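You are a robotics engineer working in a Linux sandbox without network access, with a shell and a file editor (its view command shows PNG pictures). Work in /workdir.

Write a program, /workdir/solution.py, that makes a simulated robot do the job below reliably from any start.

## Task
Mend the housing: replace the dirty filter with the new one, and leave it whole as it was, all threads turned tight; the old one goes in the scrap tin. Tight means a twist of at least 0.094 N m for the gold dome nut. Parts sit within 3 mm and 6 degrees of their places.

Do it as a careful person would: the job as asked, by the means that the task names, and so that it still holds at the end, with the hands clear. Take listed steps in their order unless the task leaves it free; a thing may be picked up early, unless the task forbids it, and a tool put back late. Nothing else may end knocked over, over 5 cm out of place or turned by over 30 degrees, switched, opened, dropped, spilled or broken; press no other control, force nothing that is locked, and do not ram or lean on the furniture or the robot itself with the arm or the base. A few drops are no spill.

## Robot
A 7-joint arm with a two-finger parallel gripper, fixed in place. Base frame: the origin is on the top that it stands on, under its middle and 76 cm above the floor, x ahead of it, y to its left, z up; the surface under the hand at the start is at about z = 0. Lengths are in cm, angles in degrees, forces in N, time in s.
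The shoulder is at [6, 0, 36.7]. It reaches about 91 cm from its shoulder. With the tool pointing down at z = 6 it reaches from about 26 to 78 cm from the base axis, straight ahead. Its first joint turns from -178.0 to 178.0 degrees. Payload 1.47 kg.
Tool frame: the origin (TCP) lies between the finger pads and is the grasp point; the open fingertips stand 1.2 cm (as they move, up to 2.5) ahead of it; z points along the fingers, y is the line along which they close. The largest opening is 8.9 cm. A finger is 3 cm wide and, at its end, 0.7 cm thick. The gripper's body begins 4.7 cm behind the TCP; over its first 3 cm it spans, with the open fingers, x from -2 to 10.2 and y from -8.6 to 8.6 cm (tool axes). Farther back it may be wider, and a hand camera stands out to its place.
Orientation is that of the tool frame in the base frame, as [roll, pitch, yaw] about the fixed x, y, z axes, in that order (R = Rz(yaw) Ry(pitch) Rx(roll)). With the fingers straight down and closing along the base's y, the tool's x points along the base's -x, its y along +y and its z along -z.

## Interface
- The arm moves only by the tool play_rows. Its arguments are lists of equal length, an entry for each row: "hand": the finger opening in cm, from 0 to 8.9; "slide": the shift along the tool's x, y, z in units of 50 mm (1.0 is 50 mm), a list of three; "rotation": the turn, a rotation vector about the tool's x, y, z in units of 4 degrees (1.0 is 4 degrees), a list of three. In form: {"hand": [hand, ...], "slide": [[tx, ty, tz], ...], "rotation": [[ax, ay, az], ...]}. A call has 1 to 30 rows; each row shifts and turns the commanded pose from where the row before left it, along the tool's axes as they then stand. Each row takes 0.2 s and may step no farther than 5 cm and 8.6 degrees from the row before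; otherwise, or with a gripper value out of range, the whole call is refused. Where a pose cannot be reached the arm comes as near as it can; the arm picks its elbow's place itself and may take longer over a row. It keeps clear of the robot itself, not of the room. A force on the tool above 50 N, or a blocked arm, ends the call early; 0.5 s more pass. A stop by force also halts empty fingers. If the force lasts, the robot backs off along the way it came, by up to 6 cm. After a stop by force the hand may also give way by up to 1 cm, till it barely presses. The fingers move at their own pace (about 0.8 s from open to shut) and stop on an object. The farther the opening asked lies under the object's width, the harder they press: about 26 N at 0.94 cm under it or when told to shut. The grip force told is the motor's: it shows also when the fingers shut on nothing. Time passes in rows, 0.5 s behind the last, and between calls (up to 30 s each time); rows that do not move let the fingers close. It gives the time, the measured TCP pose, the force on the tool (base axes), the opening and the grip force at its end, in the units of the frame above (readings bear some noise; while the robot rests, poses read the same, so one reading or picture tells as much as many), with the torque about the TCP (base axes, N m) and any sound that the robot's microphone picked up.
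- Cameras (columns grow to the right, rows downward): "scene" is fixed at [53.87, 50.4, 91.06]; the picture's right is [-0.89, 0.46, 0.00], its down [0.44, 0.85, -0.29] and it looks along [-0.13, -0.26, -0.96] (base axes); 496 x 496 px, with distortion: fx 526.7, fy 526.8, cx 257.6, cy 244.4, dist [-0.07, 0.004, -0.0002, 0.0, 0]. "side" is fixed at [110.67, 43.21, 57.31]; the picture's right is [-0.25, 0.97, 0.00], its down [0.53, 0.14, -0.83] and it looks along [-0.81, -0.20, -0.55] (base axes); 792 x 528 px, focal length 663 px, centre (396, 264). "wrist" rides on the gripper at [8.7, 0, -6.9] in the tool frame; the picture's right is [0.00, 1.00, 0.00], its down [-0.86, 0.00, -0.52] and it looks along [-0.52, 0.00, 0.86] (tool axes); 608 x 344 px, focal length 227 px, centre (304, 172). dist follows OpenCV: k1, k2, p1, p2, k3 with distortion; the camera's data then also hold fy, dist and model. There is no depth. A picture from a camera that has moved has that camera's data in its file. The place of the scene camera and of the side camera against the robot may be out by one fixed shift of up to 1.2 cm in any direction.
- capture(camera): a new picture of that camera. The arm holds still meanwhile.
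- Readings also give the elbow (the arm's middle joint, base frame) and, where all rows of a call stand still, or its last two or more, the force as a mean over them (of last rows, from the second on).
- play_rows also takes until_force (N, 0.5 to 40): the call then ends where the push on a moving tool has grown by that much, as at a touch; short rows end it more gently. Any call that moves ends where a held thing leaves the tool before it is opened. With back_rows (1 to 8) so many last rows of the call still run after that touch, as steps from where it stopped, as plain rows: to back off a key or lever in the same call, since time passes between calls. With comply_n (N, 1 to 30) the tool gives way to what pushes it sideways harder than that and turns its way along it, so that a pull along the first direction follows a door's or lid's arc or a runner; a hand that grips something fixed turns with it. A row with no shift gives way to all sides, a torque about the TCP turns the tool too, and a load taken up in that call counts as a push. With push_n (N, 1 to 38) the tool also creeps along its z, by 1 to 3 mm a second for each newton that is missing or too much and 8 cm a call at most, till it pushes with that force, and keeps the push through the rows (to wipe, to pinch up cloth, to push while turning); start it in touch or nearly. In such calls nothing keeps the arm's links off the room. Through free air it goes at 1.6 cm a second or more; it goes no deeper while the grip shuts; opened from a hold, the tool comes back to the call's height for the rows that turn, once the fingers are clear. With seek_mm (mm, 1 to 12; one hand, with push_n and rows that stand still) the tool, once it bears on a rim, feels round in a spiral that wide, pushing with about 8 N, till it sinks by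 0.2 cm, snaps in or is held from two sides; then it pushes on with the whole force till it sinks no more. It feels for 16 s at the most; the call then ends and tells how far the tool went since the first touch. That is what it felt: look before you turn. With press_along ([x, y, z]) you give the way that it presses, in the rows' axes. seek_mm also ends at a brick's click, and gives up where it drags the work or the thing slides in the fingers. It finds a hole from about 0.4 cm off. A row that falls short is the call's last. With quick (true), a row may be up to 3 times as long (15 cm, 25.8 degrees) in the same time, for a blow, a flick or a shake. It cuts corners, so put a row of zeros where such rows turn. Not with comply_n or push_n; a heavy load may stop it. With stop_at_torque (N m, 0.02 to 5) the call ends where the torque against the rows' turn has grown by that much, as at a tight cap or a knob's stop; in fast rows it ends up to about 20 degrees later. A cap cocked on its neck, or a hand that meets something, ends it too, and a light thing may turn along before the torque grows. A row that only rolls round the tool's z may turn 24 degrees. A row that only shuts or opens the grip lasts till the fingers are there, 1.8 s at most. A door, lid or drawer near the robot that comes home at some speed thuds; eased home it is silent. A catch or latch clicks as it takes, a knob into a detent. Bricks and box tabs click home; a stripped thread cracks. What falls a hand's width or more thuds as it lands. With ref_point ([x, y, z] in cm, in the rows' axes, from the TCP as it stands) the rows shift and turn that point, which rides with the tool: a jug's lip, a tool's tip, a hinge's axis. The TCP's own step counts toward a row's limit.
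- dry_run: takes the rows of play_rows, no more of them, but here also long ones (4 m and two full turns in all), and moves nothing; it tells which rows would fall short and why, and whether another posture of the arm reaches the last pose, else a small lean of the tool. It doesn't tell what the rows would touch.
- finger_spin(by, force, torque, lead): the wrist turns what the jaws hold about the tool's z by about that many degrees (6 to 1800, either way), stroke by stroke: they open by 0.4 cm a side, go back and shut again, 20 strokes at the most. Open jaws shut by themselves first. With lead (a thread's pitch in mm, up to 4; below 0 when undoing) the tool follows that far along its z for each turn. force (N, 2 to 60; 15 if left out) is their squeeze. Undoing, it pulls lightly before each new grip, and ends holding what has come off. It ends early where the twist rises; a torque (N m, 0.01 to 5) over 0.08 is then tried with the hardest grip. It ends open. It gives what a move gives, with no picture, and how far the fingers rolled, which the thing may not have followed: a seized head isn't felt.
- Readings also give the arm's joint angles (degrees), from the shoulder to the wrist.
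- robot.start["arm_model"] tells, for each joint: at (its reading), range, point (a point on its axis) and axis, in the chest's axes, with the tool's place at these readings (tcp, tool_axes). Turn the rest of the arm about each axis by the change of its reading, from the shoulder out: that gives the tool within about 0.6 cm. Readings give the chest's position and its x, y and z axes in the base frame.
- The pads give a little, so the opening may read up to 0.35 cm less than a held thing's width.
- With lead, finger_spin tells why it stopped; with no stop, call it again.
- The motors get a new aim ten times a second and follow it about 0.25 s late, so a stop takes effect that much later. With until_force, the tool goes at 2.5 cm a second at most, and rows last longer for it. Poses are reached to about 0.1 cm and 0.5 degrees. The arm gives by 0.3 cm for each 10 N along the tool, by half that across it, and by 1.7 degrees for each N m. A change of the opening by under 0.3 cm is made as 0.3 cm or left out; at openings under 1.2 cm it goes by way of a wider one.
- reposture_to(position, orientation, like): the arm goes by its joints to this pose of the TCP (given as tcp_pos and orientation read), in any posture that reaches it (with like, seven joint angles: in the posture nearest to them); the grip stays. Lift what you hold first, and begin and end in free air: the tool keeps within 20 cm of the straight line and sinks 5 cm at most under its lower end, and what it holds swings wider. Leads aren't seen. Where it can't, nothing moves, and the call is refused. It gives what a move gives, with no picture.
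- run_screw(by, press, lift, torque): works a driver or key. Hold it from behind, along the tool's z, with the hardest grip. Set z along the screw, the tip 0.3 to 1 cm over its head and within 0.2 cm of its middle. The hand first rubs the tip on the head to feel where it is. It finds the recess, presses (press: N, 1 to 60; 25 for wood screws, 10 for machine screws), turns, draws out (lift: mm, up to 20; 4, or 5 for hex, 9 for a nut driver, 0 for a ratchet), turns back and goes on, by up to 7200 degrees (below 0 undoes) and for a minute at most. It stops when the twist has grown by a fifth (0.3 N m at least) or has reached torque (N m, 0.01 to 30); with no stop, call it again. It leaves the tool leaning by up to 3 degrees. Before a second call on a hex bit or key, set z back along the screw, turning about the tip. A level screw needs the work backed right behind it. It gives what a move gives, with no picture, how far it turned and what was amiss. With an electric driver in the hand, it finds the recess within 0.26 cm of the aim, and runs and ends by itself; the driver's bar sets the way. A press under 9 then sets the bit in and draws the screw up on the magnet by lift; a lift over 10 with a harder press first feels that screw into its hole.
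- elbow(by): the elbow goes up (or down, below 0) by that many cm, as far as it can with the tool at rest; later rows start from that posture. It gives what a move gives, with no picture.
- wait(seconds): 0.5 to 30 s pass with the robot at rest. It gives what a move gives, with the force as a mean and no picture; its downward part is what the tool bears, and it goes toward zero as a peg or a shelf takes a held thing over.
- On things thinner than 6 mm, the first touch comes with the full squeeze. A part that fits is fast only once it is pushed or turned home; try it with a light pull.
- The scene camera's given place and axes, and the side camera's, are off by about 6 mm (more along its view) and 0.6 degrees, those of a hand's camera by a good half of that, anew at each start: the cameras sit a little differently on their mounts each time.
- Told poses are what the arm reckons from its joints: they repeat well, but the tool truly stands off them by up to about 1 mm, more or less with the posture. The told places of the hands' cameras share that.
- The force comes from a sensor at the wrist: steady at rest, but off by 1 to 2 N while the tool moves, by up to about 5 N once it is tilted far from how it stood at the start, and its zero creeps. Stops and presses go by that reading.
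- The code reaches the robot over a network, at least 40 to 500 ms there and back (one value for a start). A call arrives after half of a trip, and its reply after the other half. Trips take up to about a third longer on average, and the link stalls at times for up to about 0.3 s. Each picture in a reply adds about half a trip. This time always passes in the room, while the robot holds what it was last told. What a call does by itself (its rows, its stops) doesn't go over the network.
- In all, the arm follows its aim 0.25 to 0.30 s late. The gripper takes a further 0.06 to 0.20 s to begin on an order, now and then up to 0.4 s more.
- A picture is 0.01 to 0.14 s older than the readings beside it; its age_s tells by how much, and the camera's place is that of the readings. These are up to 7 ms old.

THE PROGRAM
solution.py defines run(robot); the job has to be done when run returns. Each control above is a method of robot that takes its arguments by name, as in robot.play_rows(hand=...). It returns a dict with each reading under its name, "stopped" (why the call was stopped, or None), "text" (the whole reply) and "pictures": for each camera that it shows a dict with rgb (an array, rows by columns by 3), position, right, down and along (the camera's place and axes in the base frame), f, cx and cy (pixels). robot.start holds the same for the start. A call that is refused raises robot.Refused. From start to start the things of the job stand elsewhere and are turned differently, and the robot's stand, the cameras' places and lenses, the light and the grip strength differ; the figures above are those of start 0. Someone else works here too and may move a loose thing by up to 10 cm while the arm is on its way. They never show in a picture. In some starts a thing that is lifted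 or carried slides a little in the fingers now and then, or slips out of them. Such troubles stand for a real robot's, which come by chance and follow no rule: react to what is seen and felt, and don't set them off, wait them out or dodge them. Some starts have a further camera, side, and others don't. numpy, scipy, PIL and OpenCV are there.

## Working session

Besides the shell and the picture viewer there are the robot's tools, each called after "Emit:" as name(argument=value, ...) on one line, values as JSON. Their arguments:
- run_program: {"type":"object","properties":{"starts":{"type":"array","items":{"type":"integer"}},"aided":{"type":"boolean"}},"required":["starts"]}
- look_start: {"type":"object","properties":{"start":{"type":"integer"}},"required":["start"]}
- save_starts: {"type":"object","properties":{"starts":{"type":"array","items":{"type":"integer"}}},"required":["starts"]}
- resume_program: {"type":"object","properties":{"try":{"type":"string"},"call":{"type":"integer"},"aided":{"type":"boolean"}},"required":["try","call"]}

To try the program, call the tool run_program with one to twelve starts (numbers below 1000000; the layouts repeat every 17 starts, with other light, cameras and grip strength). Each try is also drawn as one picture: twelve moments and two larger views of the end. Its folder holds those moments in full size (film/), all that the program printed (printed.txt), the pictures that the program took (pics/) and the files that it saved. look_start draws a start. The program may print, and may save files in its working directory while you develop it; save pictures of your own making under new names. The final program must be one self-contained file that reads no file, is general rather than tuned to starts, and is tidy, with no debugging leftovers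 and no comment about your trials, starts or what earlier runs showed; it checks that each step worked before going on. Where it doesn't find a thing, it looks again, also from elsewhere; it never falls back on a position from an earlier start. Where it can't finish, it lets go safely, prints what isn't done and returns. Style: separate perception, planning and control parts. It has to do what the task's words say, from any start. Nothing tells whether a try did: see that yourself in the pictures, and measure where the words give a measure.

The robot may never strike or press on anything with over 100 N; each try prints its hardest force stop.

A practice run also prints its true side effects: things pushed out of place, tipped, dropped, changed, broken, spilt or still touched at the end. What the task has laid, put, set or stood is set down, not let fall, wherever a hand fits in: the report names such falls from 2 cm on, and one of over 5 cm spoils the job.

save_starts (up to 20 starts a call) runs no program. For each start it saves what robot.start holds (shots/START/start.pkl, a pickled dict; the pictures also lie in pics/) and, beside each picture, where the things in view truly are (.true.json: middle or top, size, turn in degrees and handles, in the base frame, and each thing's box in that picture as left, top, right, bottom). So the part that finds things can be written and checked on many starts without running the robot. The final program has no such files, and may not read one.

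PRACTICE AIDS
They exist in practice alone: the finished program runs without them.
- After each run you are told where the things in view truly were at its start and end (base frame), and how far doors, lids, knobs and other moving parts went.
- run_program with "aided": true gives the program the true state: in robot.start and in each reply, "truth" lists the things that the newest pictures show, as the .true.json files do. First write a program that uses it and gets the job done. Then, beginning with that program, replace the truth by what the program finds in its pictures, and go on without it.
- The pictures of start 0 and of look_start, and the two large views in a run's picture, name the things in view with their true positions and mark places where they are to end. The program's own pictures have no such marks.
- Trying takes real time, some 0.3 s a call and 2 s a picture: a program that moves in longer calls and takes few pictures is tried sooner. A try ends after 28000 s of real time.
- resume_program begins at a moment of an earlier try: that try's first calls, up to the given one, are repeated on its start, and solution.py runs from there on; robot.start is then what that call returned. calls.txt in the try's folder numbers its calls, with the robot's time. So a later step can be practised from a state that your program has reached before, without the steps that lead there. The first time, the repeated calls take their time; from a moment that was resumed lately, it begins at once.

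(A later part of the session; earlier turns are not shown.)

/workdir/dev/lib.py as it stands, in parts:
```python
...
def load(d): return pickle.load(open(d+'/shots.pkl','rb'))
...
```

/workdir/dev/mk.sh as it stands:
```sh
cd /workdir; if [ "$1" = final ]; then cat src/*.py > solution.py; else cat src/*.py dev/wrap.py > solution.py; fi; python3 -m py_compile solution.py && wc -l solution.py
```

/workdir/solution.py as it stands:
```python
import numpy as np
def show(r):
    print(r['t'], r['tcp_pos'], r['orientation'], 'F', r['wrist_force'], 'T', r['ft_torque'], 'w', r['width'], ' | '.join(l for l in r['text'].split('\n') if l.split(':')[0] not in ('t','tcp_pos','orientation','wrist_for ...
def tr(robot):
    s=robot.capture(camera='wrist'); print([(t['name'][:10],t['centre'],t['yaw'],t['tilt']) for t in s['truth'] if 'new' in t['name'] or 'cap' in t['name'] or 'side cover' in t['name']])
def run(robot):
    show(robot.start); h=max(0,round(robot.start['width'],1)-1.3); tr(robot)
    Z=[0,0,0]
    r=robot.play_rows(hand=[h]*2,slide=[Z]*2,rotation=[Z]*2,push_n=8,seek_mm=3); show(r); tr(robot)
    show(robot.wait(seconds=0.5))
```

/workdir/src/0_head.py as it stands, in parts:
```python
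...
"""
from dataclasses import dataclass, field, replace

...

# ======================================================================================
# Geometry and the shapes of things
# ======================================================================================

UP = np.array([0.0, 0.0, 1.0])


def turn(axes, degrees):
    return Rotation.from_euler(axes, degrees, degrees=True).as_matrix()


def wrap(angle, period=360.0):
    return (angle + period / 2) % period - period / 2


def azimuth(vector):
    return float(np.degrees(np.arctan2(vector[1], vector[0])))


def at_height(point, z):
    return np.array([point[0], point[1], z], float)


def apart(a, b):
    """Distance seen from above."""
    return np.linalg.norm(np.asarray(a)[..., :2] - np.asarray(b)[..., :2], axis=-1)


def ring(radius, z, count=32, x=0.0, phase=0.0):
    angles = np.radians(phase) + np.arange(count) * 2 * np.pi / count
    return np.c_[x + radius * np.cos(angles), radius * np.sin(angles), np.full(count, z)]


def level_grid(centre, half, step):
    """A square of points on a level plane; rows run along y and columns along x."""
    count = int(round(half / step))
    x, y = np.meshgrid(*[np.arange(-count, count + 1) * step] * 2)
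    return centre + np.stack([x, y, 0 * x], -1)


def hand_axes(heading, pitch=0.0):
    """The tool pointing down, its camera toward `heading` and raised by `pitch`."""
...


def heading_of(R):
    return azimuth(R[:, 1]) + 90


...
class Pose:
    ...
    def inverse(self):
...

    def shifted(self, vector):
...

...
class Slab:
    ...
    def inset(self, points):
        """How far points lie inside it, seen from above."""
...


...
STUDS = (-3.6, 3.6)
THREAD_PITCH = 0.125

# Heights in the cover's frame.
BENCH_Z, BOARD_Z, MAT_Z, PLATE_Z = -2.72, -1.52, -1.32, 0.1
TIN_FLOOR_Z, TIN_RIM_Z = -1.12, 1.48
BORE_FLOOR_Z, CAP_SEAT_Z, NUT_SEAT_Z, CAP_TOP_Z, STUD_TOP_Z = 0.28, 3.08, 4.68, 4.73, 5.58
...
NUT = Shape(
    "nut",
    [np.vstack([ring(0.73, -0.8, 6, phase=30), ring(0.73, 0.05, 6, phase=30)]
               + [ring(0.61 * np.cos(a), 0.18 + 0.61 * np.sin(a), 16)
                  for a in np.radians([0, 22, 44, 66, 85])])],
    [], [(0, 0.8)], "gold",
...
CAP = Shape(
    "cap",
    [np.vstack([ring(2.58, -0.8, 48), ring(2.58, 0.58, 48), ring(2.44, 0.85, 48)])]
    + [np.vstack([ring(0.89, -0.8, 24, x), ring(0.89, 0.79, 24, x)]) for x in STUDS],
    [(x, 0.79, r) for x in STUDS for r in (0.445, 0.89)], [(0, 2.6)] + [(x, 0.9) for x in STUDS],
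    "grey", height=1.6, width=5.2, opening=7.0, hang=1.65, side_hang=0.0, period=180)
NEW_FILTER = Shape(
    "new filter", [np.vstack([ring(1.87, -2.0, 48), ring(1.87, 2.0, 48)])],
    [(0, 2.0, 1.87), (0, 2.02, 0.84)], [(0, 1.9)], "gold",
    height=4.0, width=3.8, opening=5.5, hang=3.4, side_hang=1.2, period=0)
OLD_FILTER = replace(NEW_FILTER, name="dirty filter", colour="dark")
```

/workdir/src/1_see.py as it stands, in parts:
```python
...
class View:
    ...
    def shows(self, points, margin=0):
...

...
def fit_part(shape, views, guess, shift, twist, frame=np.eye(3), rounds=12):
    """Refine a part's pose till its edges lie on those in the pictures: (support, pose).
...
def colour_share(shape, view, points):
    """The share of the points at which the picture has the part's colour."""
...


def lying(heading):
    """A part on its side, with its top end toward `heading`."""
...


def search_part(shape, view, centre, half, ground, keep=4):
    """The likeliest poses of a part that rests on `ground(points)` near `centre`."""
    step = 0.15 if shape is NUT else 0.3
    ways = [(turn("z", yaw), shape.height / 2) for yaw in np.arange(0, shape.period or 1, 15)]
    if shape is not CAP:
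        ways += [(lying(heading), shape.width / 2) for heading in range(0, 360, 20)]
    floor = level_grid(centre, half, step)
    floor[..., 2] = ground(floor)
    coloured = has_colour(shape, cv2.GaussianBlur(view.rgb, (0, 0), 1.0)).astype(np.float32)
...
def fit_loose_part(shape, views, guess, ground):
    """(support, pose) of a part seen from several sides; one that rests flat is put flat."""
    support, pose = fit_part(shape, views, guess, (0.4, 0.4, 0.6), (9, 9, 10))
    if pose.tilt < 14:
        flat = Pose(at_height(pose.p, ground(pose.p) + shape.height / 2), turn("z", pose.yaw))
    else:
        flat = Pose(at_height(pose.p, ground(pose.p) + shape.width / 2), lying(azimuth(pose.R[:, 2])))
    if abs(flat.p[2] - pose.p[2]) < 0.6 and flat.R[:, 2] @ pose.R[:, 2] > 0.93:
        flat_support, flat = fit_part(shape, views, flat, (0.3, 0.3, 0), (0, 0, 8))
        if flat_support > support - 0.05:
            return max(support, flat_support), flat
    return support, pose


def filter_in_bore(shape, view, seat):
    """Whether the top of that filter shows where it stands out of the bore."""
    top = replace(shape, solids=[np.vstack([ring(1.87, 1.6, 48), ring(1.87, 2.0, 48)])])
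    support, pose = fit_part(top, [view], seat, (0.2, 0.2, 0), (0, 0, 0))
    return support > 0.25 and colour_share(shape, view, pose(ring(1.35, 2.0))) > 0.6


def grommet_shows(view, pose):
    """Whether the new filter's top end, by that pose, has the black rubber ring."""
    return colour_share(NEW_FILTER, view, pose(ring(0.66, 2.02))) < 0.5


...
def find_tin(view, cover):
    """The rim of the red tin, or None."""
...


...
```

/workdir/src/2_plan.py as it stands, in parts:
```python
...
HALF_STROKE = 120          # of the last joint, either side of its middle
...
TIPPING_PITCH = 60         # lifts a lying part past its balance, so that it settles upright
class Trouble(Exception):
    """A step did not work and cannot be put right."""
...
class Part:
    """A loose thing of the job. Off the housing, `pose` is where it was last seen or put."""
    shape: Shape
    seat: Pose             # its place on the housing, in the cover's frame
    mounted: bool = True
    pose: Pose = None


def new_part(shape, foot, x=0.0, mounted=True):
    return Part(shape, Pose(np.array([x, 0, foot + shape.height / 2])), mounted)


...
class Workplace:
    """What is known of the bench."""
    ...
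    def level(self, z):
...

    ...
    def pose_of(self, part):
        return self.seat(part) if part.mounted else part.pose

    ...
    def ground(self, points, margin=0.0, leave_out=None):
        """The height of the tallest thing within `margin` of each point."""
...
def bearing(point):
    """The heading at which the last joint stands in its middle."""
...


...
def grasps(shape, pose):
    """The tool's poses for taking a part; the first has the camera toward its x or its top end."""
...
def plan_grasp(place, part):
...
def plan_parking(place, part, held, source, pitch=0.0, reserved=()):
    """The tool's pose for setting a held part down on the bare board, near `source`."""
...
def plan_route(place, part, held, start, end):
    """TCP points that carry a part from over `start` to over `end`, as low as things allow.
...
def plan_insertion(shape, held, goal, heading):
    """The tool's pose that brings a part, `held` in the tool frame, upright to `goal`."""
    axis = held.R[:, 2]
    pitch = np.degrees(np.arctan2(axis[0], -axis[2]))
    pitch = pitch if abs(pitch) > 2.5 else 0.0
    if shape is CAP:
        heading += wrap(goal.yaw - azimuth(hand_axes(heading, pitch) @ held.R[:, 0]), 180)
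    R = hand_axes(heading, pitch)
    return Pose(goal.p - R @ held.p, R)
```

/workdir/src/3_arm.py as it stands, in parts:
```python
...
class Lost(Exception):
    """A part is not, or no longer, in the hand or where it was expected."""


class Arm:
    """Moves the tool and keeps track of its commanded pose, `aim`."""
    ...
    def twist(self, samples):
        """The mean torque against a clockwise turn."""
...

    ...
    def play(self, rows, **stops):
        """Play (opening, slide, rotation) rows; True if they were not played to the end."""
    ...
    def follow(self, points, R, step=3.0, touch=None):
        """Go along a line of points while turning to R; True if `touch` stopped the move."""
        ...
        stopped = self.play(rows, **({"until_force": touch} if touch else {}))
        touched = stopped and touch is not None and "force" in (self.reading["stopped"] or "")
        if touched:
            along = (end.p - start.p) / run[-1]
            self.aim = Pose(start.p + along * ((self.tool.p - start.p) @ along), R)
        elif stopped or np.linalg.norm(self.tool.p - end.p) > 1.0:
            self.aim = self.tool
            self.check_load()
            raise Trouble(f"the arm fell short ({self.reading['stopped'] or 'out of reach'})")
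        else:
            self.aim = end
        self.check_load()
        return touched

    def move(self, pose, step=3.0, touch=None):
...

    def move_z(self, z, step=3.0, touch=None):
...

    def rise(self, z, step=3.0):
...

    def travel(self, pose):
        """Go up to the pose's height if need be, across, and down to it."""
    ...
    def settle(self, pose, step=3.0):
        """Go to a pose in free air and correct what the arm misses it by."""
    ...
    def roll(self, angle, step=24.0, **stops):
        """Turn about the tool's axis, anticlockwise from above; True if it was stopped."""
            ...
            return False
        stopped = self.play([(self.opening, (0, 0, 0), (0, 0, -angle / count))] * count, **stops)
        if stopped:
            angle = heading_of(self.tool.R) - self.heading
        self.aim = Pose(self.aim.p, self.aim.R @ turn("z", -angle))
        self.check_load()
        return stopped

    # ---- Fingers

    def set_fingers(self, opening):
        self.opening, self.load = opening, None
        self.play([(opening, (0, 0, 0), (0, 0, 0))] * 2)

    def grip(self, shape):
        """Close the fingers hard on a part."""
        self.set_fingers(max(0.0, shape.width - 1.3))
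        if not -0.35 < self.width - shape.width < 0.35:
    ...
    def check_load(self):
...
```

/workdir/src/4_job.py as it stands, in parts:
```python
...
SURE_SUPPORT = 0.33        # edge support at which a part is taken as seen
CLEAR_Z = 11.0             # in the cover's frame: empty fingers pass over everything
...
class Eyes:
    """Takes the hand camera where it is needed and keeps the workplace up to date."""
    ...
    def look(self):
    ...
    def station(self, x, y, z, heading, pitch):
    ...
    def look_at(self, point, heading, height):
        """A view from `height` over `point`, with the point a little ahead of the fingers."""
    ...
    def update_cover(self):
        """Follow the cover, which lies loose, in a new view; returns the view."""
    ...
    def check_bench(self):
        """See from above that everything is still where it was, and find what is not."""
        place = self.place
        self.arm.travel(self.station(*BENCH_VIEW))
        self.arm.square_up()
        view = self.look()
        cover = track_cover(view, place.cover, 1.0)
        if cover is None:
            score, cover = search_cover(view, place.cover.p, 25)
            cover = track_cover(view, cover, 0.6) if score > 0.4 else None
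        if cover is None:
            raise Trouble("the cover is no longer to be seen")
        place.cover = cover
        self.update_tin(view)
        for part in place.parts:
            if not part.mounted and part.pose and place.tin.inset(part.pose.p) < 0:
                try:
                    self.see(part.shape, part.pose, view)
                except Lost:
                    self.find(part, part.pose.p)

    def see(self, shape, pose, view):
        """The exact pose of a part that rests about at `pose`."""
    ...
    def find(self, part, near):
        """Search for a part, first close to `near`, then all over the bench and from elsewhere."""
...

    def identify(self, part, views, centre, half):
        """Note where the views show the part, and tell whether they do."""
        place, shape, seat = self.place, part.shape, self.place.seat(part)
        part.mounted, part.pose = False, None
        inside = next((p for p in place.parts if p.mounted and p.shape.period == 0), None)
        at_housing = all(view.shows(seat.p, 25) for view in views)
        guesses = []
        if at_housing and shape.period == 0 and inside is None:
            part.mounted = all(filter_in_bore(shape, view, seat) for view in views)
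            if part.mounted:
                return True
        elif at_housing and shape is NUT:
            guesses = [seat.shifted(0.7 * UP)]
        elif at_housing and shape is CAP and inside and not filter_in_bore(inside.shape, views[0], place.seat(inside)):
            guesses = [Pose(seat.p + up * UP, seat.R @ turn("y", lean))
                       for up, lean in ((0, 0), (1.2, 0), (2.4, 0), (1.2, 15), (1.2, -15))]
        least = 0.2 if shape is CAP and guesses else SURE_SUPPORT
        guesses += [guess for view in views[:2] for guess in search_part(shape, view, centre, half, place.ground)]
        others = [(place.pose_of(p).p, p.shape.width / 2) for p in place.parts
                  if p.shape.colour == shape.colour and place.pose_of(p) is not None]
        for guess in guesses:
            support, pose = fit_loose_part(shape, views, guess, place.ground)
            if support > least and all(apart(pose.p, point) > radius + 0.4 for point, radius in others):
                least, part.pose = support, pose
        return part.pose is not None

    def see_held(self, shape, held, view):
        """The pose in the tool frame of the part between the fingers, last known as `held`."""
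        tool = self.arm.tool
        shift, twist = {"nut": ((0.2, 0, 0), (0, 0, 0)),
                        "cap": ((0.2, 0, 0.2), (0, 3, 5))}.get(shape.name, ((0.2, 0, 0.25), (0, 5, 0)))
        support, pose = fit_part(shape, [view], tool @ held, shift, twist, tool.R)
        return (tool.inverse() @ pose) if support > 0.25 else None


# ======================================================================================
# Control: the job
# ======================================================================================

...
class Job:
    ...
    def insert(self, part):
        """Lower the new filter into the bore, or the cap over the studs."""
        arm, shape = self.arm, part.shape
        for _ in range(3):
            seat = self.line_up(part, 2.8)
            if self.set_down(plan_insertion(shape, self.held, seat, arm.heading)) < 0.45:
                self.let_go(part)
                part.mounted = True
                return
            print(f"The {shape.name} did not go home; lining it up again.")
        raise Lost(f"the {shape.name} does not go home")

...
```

View /workdir/v/a.png

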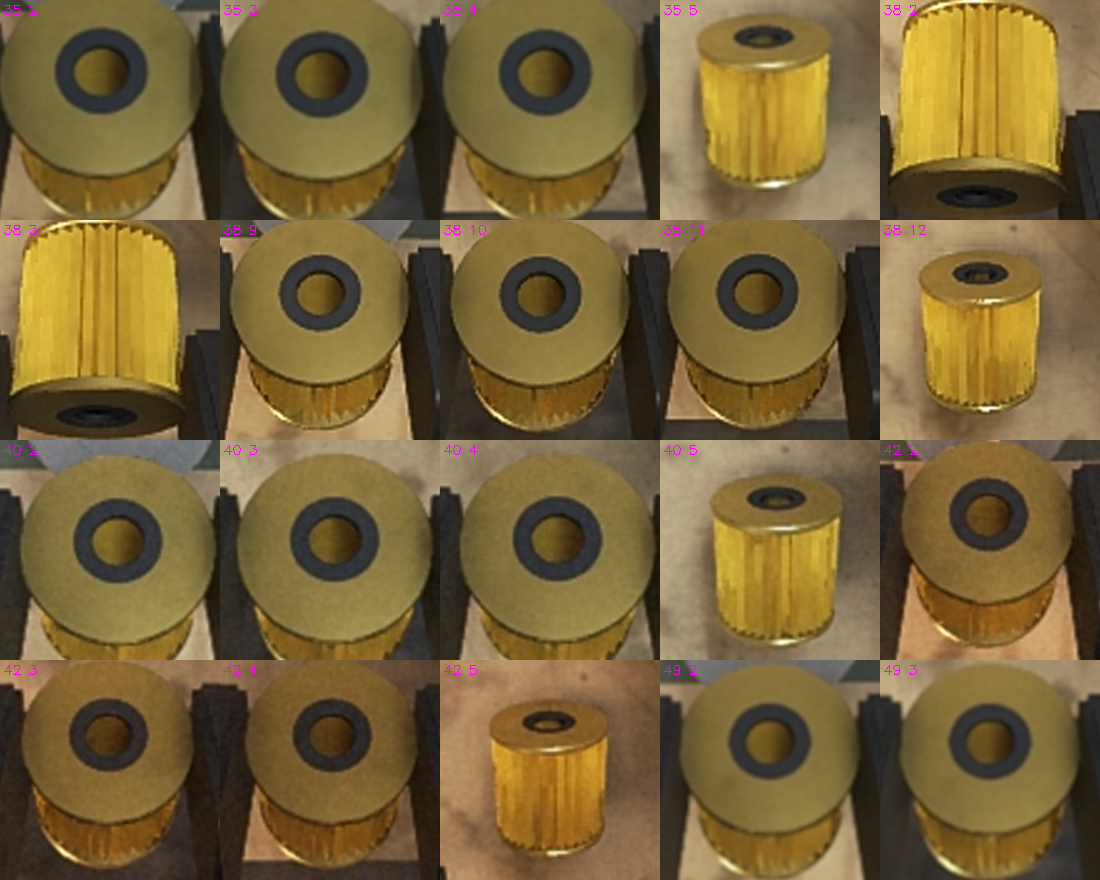

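```bash
cd /workdir && cp -r src dev/src_021 && python3 - <<'E'
import re
def sub(fn, a, b, n=1):
    s=open(fn).read(); assert s.count(a)>=1, (fn,a); assert n!=1 or s.count(a)==1,(fn,a,s.count(a)); open(fn,'w').write(s.replace(a,b))
H,S,P,A,J=['src/'+f for f in ('0_head.py','1_see.py','2_plan.py','3_arm.py','4_job.py')]
sub(H,'from dataclasses import','from contextlib import suppress\nfrom dataclasses import')
sub(H,'''[np.vstack([ring(1.87, -2.0, 48), ring(1.87, 2.0, 48)])],
    [(0, 2.0, 1.87), (0, 2.02, 0.84)]''','''[np.vstack([ring(1.85, -2.0, 48), ring(1.85, 2.0, 48)])],
    [(0, 2.0, 1.85), (0, 2.02, 0.84)]''')
sub(H,'THREAD_PITCH = 0.125\n','THREAD_PITCH = 0.125\nNUT_TRAVEL = 0.7           # from its seat to the tip of the stud\n')
sub(S,'''    if abs(flat.p[2] - pose.p[2]) < 0.6 and flat.R[:, 2] @ pose.R[:, 2] > 0.93:
        flat_support, flat = fit_part(shape, views, flat, (0.3, 0.3, 0), (0, 0, 8))
        if flat_support > support - 0.05:
''','''    gap, likeness = abs(flat.p[2] - pose.p[2]), flat.R[:, 2] @ pose.R[:, 2]
    if gap < 0.6 and likeness > 0.93:
        flat_support, flat = fit_part(shape, views, flat, (0.3, 0.3, 0), (0, 0, 8))
        if flat_support > support - 0.05 or (gap < 0.25 and likeness > 0.995):
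''')
sub(S,'ring(1.87, 1.6, 48), ring(1.87, 2.0, 48)','ring(1.85, 1.6, 48), ring(1.85, 2.0, 48)')
sub(S,'''def grommet_shows(view, pose):
    """Whether the new filter's top end, by that pose, has the black rubber ring."""
    return colour_share(NEW_FILTER, view, pose(ring(0.66, 2.02))) < 0.5
''','''def top_end_by_grommet(view, pose):
    """The new filter's pose with its z toward the end that has the black rubber ring."""
    flipped = pose @ Pose(np.zeros(3), turn("x", 180))
    near, far = (pose, flipped) if pose.inverse()(view.camera.p)[2] > 0 else (flipped, pose)
    return near if colour_share(NEW_FILTER, view, near(ring(0.66, 2.02))) < 0.5 else far
''')
sub(P,'''    pose: Pose = None


def new_part''','''    pose: Pose = None
    rise: float = 0.0      # of a nut on its stud, over its seat
    twist: float = 0.0     # that a nut has been tightened with


def new_part''')
sub(P,'return self.seat(part) if part.mounted else part.pose','return self.seat(part).shifted(part.rise * UP) if part.mounted else part.pose')
sub(P,'''    axis = held.R[:, 2]
    pitch = np.degrees(np.arctan2(axis[0], -axis[2]))
    pitch = pitch if abs(pitch) > 2.5 else 0.0
    if shape is CAP:
        heading += wrap(goal.yaw - azimuth(hand_axes(heading, pitch) @ held.R[:, 0]), 180)
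    R = hand_axes(heading, pitch)
''','''    if shape is CAP:
        heading += wrap(goal.yaw - azimuth(hand_axes(heading) @ held.R[:, 0]), 180)
    R = hand_axes(heading)
''')
sub(A,'''    """A part is not, or no longer, in the hand or where it was expected."""''','''    """A part is not in the hand or where it was expected; the step can be begun again."""''')
sub(A,'raise Trouble(f"the arm fell short','raise Lost(f"the arm fell short')
sub(A,'''    # ---- Fingers
''','''    def feel_in(self):
        """Feel round, pressing lightly, till the held part that bears on a rim sinks in."""
        self.play([(self.opening, (0, 0, 0), (0, 0, 0))] * 2, push_n=8, seek_mm=3.5)
        self.aim = self.tool
        self.check_load()

    # ---- Fingers
''')
s=open(J).read()
head=s[:s.index('# ======================================================================================\n# Control: the job')]
open(J,'w').write(head)
sub(J,'''            if not part.mounted and part.pose and place.tin.inset(part.pose.p) < 0:
''','''            if not part.mounted and part.pose:
''')
s=open(J).read()
s=s[:s.index('    def identify(')]+'''    def identify(self, part, views, centre, half):
        """Note where the views show the part, and tell whether they do."""
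        place, shape, seat = self.place, part.shape, self.place.seat(part)
        part.mounted, part.pose = False, None
        inside = next((p for p in place.parts if p.mounted and p.shape.period == 0), None)
        at_housing = all(view.shows(seat.p, 25) for view in views)
        guesses = []
        if at_housing and shape.period == 0 and inside is None:
            part.mounted = all(filter_in_bore(shape, view, seat) for view in views)
            if part.mounted:
                return True
        elif at_housing and shape is NUT:
            guesses = [seat.shifted(rise * UP) for rise in (0, NUT_TRAVEL)]
        elif at_housing and shape is CAP and not filter_in_bore(inside.shape, views[0], place.seat(inside)):
            guesses = [Pose(seat.p + up * UP, seat.R @ turn("y", lean))
                       for up, lean in ((0, 0), (1.2, 0), (2.4, 0), (1.2, 15), (1.2, -15))]
        least = 0.2 if shape is CAP and guesses else SURE_SUPPORT
        guesses += [guess for view in views[:2] for guess in search_part(shape, view, centre, half, place.ground)]
        others = [(place.pose_of(p).p, p.shape.width / 2) for p in place.parts
                  if p.shape.colour == shape.colour and place.pose_of(p) is not None]
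        for support, pose in [fit_loose_part(shape, views, guess, place.ground) for guess in guesses]:
            if support > least and all(apart(pose.p, point) > radius + 0.4 for point, radius in others):
                least, part.pose = support, pose
        if shape is NUT and part.pose and part.pose.tilt < 30 and apart(part.pose.p, seat.p) < 0.4:
            part.mounted, part.rise = True, float(np.clip(part.pose.p[2] - seat.p[2], 0, NUT_TRAVEL))
        return part.pose is not None

    def see_held(self, shape, held, view):
        """The pose in the tool frame of the part between the fingers, last known as `held`."""
        tool = self.arm.tool
        support, pose = fit_part(shape, [view], tool @ held, (0.2, 0, 0), (0, 0, 4 * (shape is CAP)), tool.R)
        seen = tool.inverse() @ pose
        if support < 0.28 or seen.tilt < 172 or abs(seen.p[0] - held.p[0]) > (0.2 if shape is NUT else 0.6):
            raise Lost(f"the {shape.name} has shifted in the fingers")
        return seen


'''
s+='''# ======================================================================================
# Control: the job
# ======================================================================================

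TIGHT = 0.094
FIRM = 0.13                # a twist at which there is no doubt left about that
ATTEMPTS = 8
CARRY_STEP = 0.9           # cm in a row, with a part in the fingers


class Job:
    def __init__(self, robot):
        self.nuts = [new_part(NUT, NUT_SEAT_Z, x) for x in STUDS]
        self.cap = new_part(CAP, CAP_SEAT_Z)
        self.old = new_part(OLD_FILTER, BORE_FLOOR_Z)
        self.new = new_part(NEW_FILTER, BORE_FLOOR_Z, mounted=False)
        self.place = Workplace([*self.nuts, self.cap, self.old, self.new])
        self.arm = Arm(robot)
        self.eyes = Eyes(robot, self.arm, self.place)
        self.held = None           # the pose of the part between the fingers, in the tool frame

    def steps(self):
        first, second = self.nuts
        return [("find the housing, the tin and the new filter", self.survey),
                ("take off the first nut", lambda: self.remove(first)),
                ("take off the second nut", lambda: self.remove(second)),
                ("take off the cap", lambda: self.remove(self.cap)),
                ("put the dirty filter in the tin", self.discard),
                ("put in the new filter", lambda: self.fit(self.new)),
                ("put on the cap", lambda: self.fit(self.cap)),
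                ("screw on the second nut", lambda: self.fasten(second)),
                ("screw on the first nut", lambda: self.fasten(first)),
                ("see that the housing is whole and tight", self.inspect)]

    # ---- The steps, each with what has to hold after it

    def survey(self):
        views, centre = self.eyes.survey(), self.place.cover([-4, 0, 0])
        if not self.eyes.identify(self.new, views[:3], centre, 30):
            self.eyes.find(self.new, self.place.cover([-13, 0, 0]))

    def remove(self, part):
        self.transfer(part, self.park, lambda: not part.mounted and apart(part.pose.p, self.place.cover.p) > 7.5)

    def discard(self):
        old, place = self.old, self.place
        self.transfer(old, self.scrap, lambda: not old.mounted and place.tin.inset(old.pose.p) > 1.5
                      and old.pose.p[2] < place.level(TIN_FLOOR_Z) + 3)

    def fit(self, part):
        self.transfer(part, self.insert, lambda: part.mounted, upright=True)

    def fasten(self, nut):
        self.transfer(nut, self.screw_on, lambda: nut.mounted and nut.twist > 0, upright=True)

    def inspect(self):
        place, eyes = self.place, self.eyes
        eyes.check_bench()
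        self.discard()
        view = eyes.look_at(place.cover.p, place.cover.yaw + 90, 15)
        for nut in self.nuts:
            if apart(eyes.see(NUT, place.seat(nut), view).p, place.seat(nut).p) > 0.4:
                raise Trouble("a nut is not down on the cap")
            if nut.twist < TIGHT:
                raise Trouble(f"the fingers could only give a nut {nut.twist:.3f} N m")

    def transfer(self, part, deliver, done, upright=False):
        """Take a part and deliver it; if it is lost on the way, find it and begin again."""
        for _ in range(ATTEMPTS):
            if done():
                return
            try:
                self.eyes.check_bench()
                if part.mounted and part.shape is NUT:
                    self.unscrew(part)
                else:
                    self.take(part)
                if upright and (self.arm.aim @ self.held).tilt > 45:
                    self.stand_up(part)
                else:
                    deliver(part)
            except Lost as reason:
                print(f"Beginning again, as {reason}.")
                self.recover(part)
        if not done():
            raise Trouble(f"the {part.shape.name} is not in its place after {ATTEMPTS} attempts")

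    def recover(self, part):
        """End with empty fingers, knowing where the part is."""
        arm, place = self.arm, self.place
        if arm.load and not part.mounted:
            with suppress(Lost):
                self.park(part)
                return
        near = arm.aim.p if place.pose_of(part) is None else place.pose_of(part).p
        arm.set_fingers(part.shape.opening)
        arm.rise(place.level(CLEAR_Z), step=1.0)
        self.eyes.check_bench()
        if not part.mounted or part.shape is NUT:
            self.eyes.find(part, near)

    def back_off(self):
        """Set down whatever is held, where it is, and take the hand away."""
        arm = self.arm
        if arm.load:
            with suppress(Lost):
                arm.move_z(0.0, step=0.4, touch=3)
        with suppress(Lost):
            arm.set_fingers(min(8.9, arm.width + 1.6))
            arm.rise(25.0, step=1.5)

    # ---- Taking and putting

    def take(self, part):
        """Look at a part from close by and grip it."""
        arm, place, eyes, shape = self.arm, self.place, self.eyes, part.shape
        tool = plan_grasp(place, part)
        arm.set_fingers(shape.opening)
        arm.travel(Pose(at_height(tool.p, max(place.level(CLEAR_Z), tool.p[2] + 5)), tool.R))
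        if part.mounted:
            eyes.update_cover()
        else:
            arm.move(tool @ Pose(-4 * UP))
            view = eyes.look()
            part.pose = eyes.see(shape, part.pose, view)
            if shape is NEW_FILTER and part.pose.tilt > 45:
                part.pose = top_end_by_grommet(view, part.pose)
        pose = place.pose_of(part)
        self.reach_round(max(grasps(shape, pose), key=lambda option: np.trace(option.R.T @ tool.R)), shape)
        if shape is NUT and pose.tilt < 45:
            self.grip_flats()
        else:
            arm.grip(shape)
        self.held = arm.tool.inverse() @ pose
        self.held.p[1] = 0.0        # the fingers centre it
        if shape is not CAP and pose.tilt < 45:
            self.held.R = hand_axes(0)
        part.mounted, part.pose = False, None
        arm.move_z(arm.aim.p[2] + 0.8, step=0.3)

    def reach_round(self, tool, shape):
        arm = self.arm
        arm.settle(tool @ Pose(-2.5 * UP))
        if arm.move(tool, step=0.5, touch=4) and np.linalg.norm(arm.aim.p - tool.p) > 0.4:
            raise Lost(f"the fingers met something over the {shape.name}")

    def carry(self, part, tool):
        """Carry the held part, low and slowly, till it is over the tool's pose."""
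        arm = self.arm
        route = plan_route(self.place, part, self.held, arm.aim.p, tool.p)
        arm.rise(route[0, 2], CARRY_STEP)
        route[-1, 2] = max(route[-1, 2], tool.p[2] + 0.5)
        arm.follow(route, hand_axes(heading_of(tool.R)), CARRY_STEP)

    def set_down(self, tool):
        """Lower the held part till it bears; returns how far over the tool's pose that is."""
        arm = self.arm
        arm.settle(Pose(at_height(tool.p, arm.aim.p[2]), tool.R), CARRY_STEP)
        if not arm.move_z(tool.p[2] - 1.5, step=0.25, touch=3):
            raise Lost(f"the {arm.load.name} found nothing to rest on")
        return arm.tool.p[2] - tool.p[2]

    def let_go(self, part):
        arm = self.arm
        part.pose = arm.tool @ self.held
        arm.set_fingers(part.shape.opening)
        arm.move(arm.aim @ Pose(-3 * UP), step=1.0)
        arm.rise(self.place.level(CLEAR_Z))

    def park(self, part):
        """Set the held part down on the board, leaving room for the cap."""
        place, arm, reserved = self.place, self.arm, []
        if self.cap.mounted:
            spot = plan_parking(place, self.cap, Pose(CAP.hang * UP, hand_axes(0)), place.cover.p)
            reserved = [(spot(point), 1.8) for point in ring(3.0, 0, 8)]
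        for _ in range(3):
            tool = plan_parking(place, part, self.held, arm.aim.p, reserved=reserved)
            self.carry(part, tool)
            if self.set_down(tool) < 1.0:
                break
            reserved.append((tool.p, 4.0))
            arm.rise(arm.aim.p[2] + 1.5, CARRY_STEP)
        self.let_go(part)
        part.pose = resting(part.shape, part.pose, place.level(BOARD_Z))

    def stand_up(self, part):
        """Raise the top end of a part that is held lying, and let it settle upright on the board."""
        arm = self.arm
        if self.held.R[0, 2] < 0:       # its top end is away from the camera: take it the other way
            self.park(part)
            return
        tool = plan_parking(self.place, part, self.held, arm.aim.p, TIPPING_PITCH)
        self.carry(part, tool.shifted(2.5 * UP))
        self.set_down(tool)
        self.let_go(part)
        arm.move(Pose(arm.aim.p + 5 * UP, hand_axes(arm.heading)))
        self.eyes.find(part, part.pose.p)

    def scrap(self, part):
        place, eyes = self.place, self.eyes
        depth = self.held(part.shape.corners)[:, 2].max()
        tool = Pose(at_height(place.tin.pose.p, place.level(TIN_FLOOR_Z) + depth), hand_axes(place.cover.yaw))
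        self.carry(part, tool.shifted(2.8 * UP))
        tin = find_tin(eyes.look(), place.cover)
        if tin is None or apart(tin.pose.p, place.tin.pose.p) > 1.5:
            raise Lost("the tin is not where it was")
        if self.set_down(tool) > 1.5:
            raise Lost("something is in the way over the tin")
        self.let_go(part)
        part.pose = resting(part.shape, part.pose, place.level(TIN_FLOOR_Z))
        part.pose = eyes.see(part.shape, part.pose, eyes.look())

    def line_up(self, part, rise):
        """Bring the held part over its seat and measure both; returns the seat."""
        place, shape = self.place, part.shape
        heading = place.cover.yaw + (90 if shape is NUT else 0)
        self.carry(part, plan_insertion(shape, self.held, place.seat(part).shifted(rise * UP), heading))
        self.held = self.eyes.see_held(shape, self.held, self.eyes.update_cover())
        return place.seat(part)

    def insert(self, part):
        """Lower the new filter into the bore, or the cap over the studs."""
        arm, shape = self.arm, part.shape
        for _ in range(2):
            tool = plan_insertion(shape, self.held, self.line_up(part, 2.8), arm.heading)
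            if self.set_down(tool) > 0.3:
                arm.feel_in()
            if arm.tool.p[2] < tool.p[2] + 0.6:
                self.let_go(part)
                part.mounted = True
                return
        raise Lost(f"the {shape.name} does not go home")

    # ---- The nuts

    def grip_flats(self):
        """Grip an upright nut; if it is met by its corners, grip it again half a side on."""
        arm = self.arm
        arm.grip(NUT)
        if arm.width > NUT.width + 0.15:
            arm.set_fingers(NUT.opening)
            arm.roll(-30 * np.sign(arm.heading - bearing(arm.aim.p)))
            arm.grip(NUT)

    def held_by_thread(self, slack):
        """Pull lightly on the gripped nut. `slack` is the upward force with free fingers."""
        arm, z = self.arm, self.arm.aim.p[2]
        for lift in (0.27, 0.42, 0.57, 0.72):
            arm.move_z(z + lift)
            if slack - arm.push > 2.0:
                arm.move_z(z + 0.05)
                return True
        return False

    def swing_back(self, angle, point):
        arm = self.arm
        arm.set_fingers(NUT.opening)
        arm.roll(angle)
        arm.move(Pose(point, arm.aim.R))

    def stroke(self, way):
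        """The whole sides of the nut by which the hand can turn that way (1 undoes)."""
        return 60 * round((bearing(self.arm.aim.p) + way * HALF_STROKE - self.arm.heading) / 60)

    def unscrew(self, nut):
        """Turn a nut off its stud, stroke by stroke, and end holding it."""
        arm, place = self.arm, self.place
        arm.set_fingers(NUT.opening)
        arm.travel(self.eyes.station(nut.seat.p[0], 0, CLEAR_Z, 0, 0))
        view = self.eyes.update_cover()
        flats = self.eyes.see(NUT, place.pose_of(nut), view).yaw
        first = bearing(place.seat(nut).p) - HALF_STROKE
        self.reach_round(Pose(place.pose_of(nut).p + NUT.hang * UP, hand_axes(first + wrap(flats - first, 60))), NUT)
        for _ in range(20):
            slack = arm.push
            self.grip_flats()
            angle = self.stroke(1)
            arm.roll(angle)
            nut.rise = min(nut.rise + THREAD_PITCH * angle / 360, NUT_TRAVEL + 0.1)
            if not self.held_by_thread(slack):
                self.held = Pose(NUT.hang * UP, hand_axes(0))
                nut.mounted, nut.pose = False, None
                return
            self.swing_back(-2 * HALF_STROKE, place.pose_of(nut).p + NUT.hang * UP)
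        raise Trouble("the nut does not come off")

    def screw_on(self, nut):
        """Start the held nut on its stud, run it down and tighten it."""
        arm, place = self.arm, self.place
        self.start_thread(nut)
        nut.mounted, nut.rise = True, NUT_TRAVEL
        for count in range(20):
            nut.rise = max(nut.rise - 0.2, 0.0)
            self.swing_back(2 * HALF_STROKE, place.pose_of(nut).p + NUT.hang * UP)
            if count % 4 == 0:
                idle = arm.twist(4)
            self.grip_flats()
            nut.twist = self.run_down(idle)
            if nut.twist:
                break
        else:
            raise Trouble("the nut does not come to its seat")
        print(f"The nut is tightened with {nut.twist:.3f} N m.")
        arm.set_fingers(NUT.opening)
        arm.rise(place.level(CLEAR_Z))

    def start_thread(self, nut):
        arm = self.arm
        for _ in range(2):
            on_tip = self.line_up(nut, NUT_TRAVEL + 0.2).shifted(NUT_TRAVEL * UP)
            slack = arm.push
            if abs(self.set_down(plan_insertion(NUT, self.held, on_tip, bearing(on_tip.p) + HALF_STROKE))) < 0.6:
                arm.roll(-2 * HALF_STROKE, step=12)
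                if slack - arm.push > 2.5 or self.held_by_thread(slack):
                    return
        raise Lost("the nut does not catch the thread")

    def run_down(self, idle):
        """Turn the gripped nut on by a stroke; returns the twist if it has come tight, else 0."""
        arm = self.arm
        end = arm.heading + self.stroke(-1)
        while arm.heading > end + 1:
            if arm.roll(end - arm.heading, step=12, stop_at_torque=0.05) and (twist := self.tighten(idle)):
                return twist
        return 0.0

    def tighten(self, idle):
        """Turn on in small steps till the twist is firm or the nut's corners begin to part the
        fingers; returns the highest twist that lasted, or 0 if the nut still runs freely."""
        arm, twists, best = self.arm, [0.0], 0.0
        while len(twists) < 30 and best < FIRM and arm.width < NUT.width + 0.09 + 0.06 * (best < TIGHT):
            arm.roll(-2 if twists[-1] > 0.07 else -4)
            twists.append(arm.twist(3) - idle)
            best = max(best, np.mean(twists[-2:]))
            if len(twists) > 6 and best < 0.03:
                return 0.0
        return best


def run(robot):
    job = Job(robot)
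    steps = job.steps()
    for index, (_, step) in enumerate(steps):
        try:
            step()
        except (Trouble, Lost, robot.Refused) as reason:
            job.back_off()
            print(f"Stopped, as {reason}. Not done: " + "; ".join(name for name, _ in steps[index:]) + ".")
            return
    print("Done: the new filter is in, the nuts are tight and the dirty filter is in the tin.")
'''
open(J,'w').write(s)
sub(S,'''def search_part(''','''def resting(shape, pose, floor):
    """A part's pose once it has come to rest, upright or on its side, at that height."""
    if pose.tilt < 45:
        return Pose(at_height(pose.p, floor + shape.height / 2), turn("z", pose.yaw))
    return Pose(at_height(pose.p, floor + shape.width / 2), lying(azimuth(pose.R[:, 2])))


def search_part(''')
sub(S,'''    if pose.tilt < 14:
        flat = Pose(at_height(pose.p, ground(pose.p) + shape.height / 2), turn("z", pose.yaw))
    else:
        flat = Pose(at_height(pose.p, ground(pose.p) + shape.width / 2), lying(azimuth(pose.R[:, 2])))
''','''    flat = resting(shape, pose, ground(pose.p))
''')
sub(J,'''            tool = plan_insertion(shape, self.held, self.line_up(part, 2.8), arm.heading)
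''','''            seat = self.line_up(part, 2.8)
            tool = plan_insertion(shape, self.held, seat, arm.heading)
''')
E
sh dev/mk.sh; grep -n "def follow" -A32 src/3_arm.py | grep -n count
```

```text
1490 solution.py
10:75-        count = int(np.ceil(max(run[-1] / step, swing / (4.0 if self.load else 7.5))))
12:77-        for share in np.arange(1, count + 1) / count:
```

```bash
cd /workdir && python3 - <<'E'
def sub(fn, a, b):
    s=open(fn).read(); assert s.count(a)==1,(fn,a,s.count(a)); open(fn,'w').write(s.replace(a,b))
J='src/4_job.py'
sub(J,'shape is CAP and not filter_in_bore(','shape is CAP and inside and not filter_in_bore(')
sub(J,' or seen.tilt < 172 or ',' or ')
sub(J,'''        arm.set_fingers(part.shape.opening)
        arm.rise(place.level(CLEAR_Z), step=1.0)
        self.eyes.check_bench()
''','''        part.pose = None
        arm.set_fingers(part.shape.opening)
        arm.rise(place.level(CLEAR_Z), step=1.0)
        self.eyes.check_bench()
''')
E
sh dev/mk.sh; python3 -m pyflakes solution.py 2>&1 | head
```

```text
1491 solution.py
python3.13: No module named pyflakes
```

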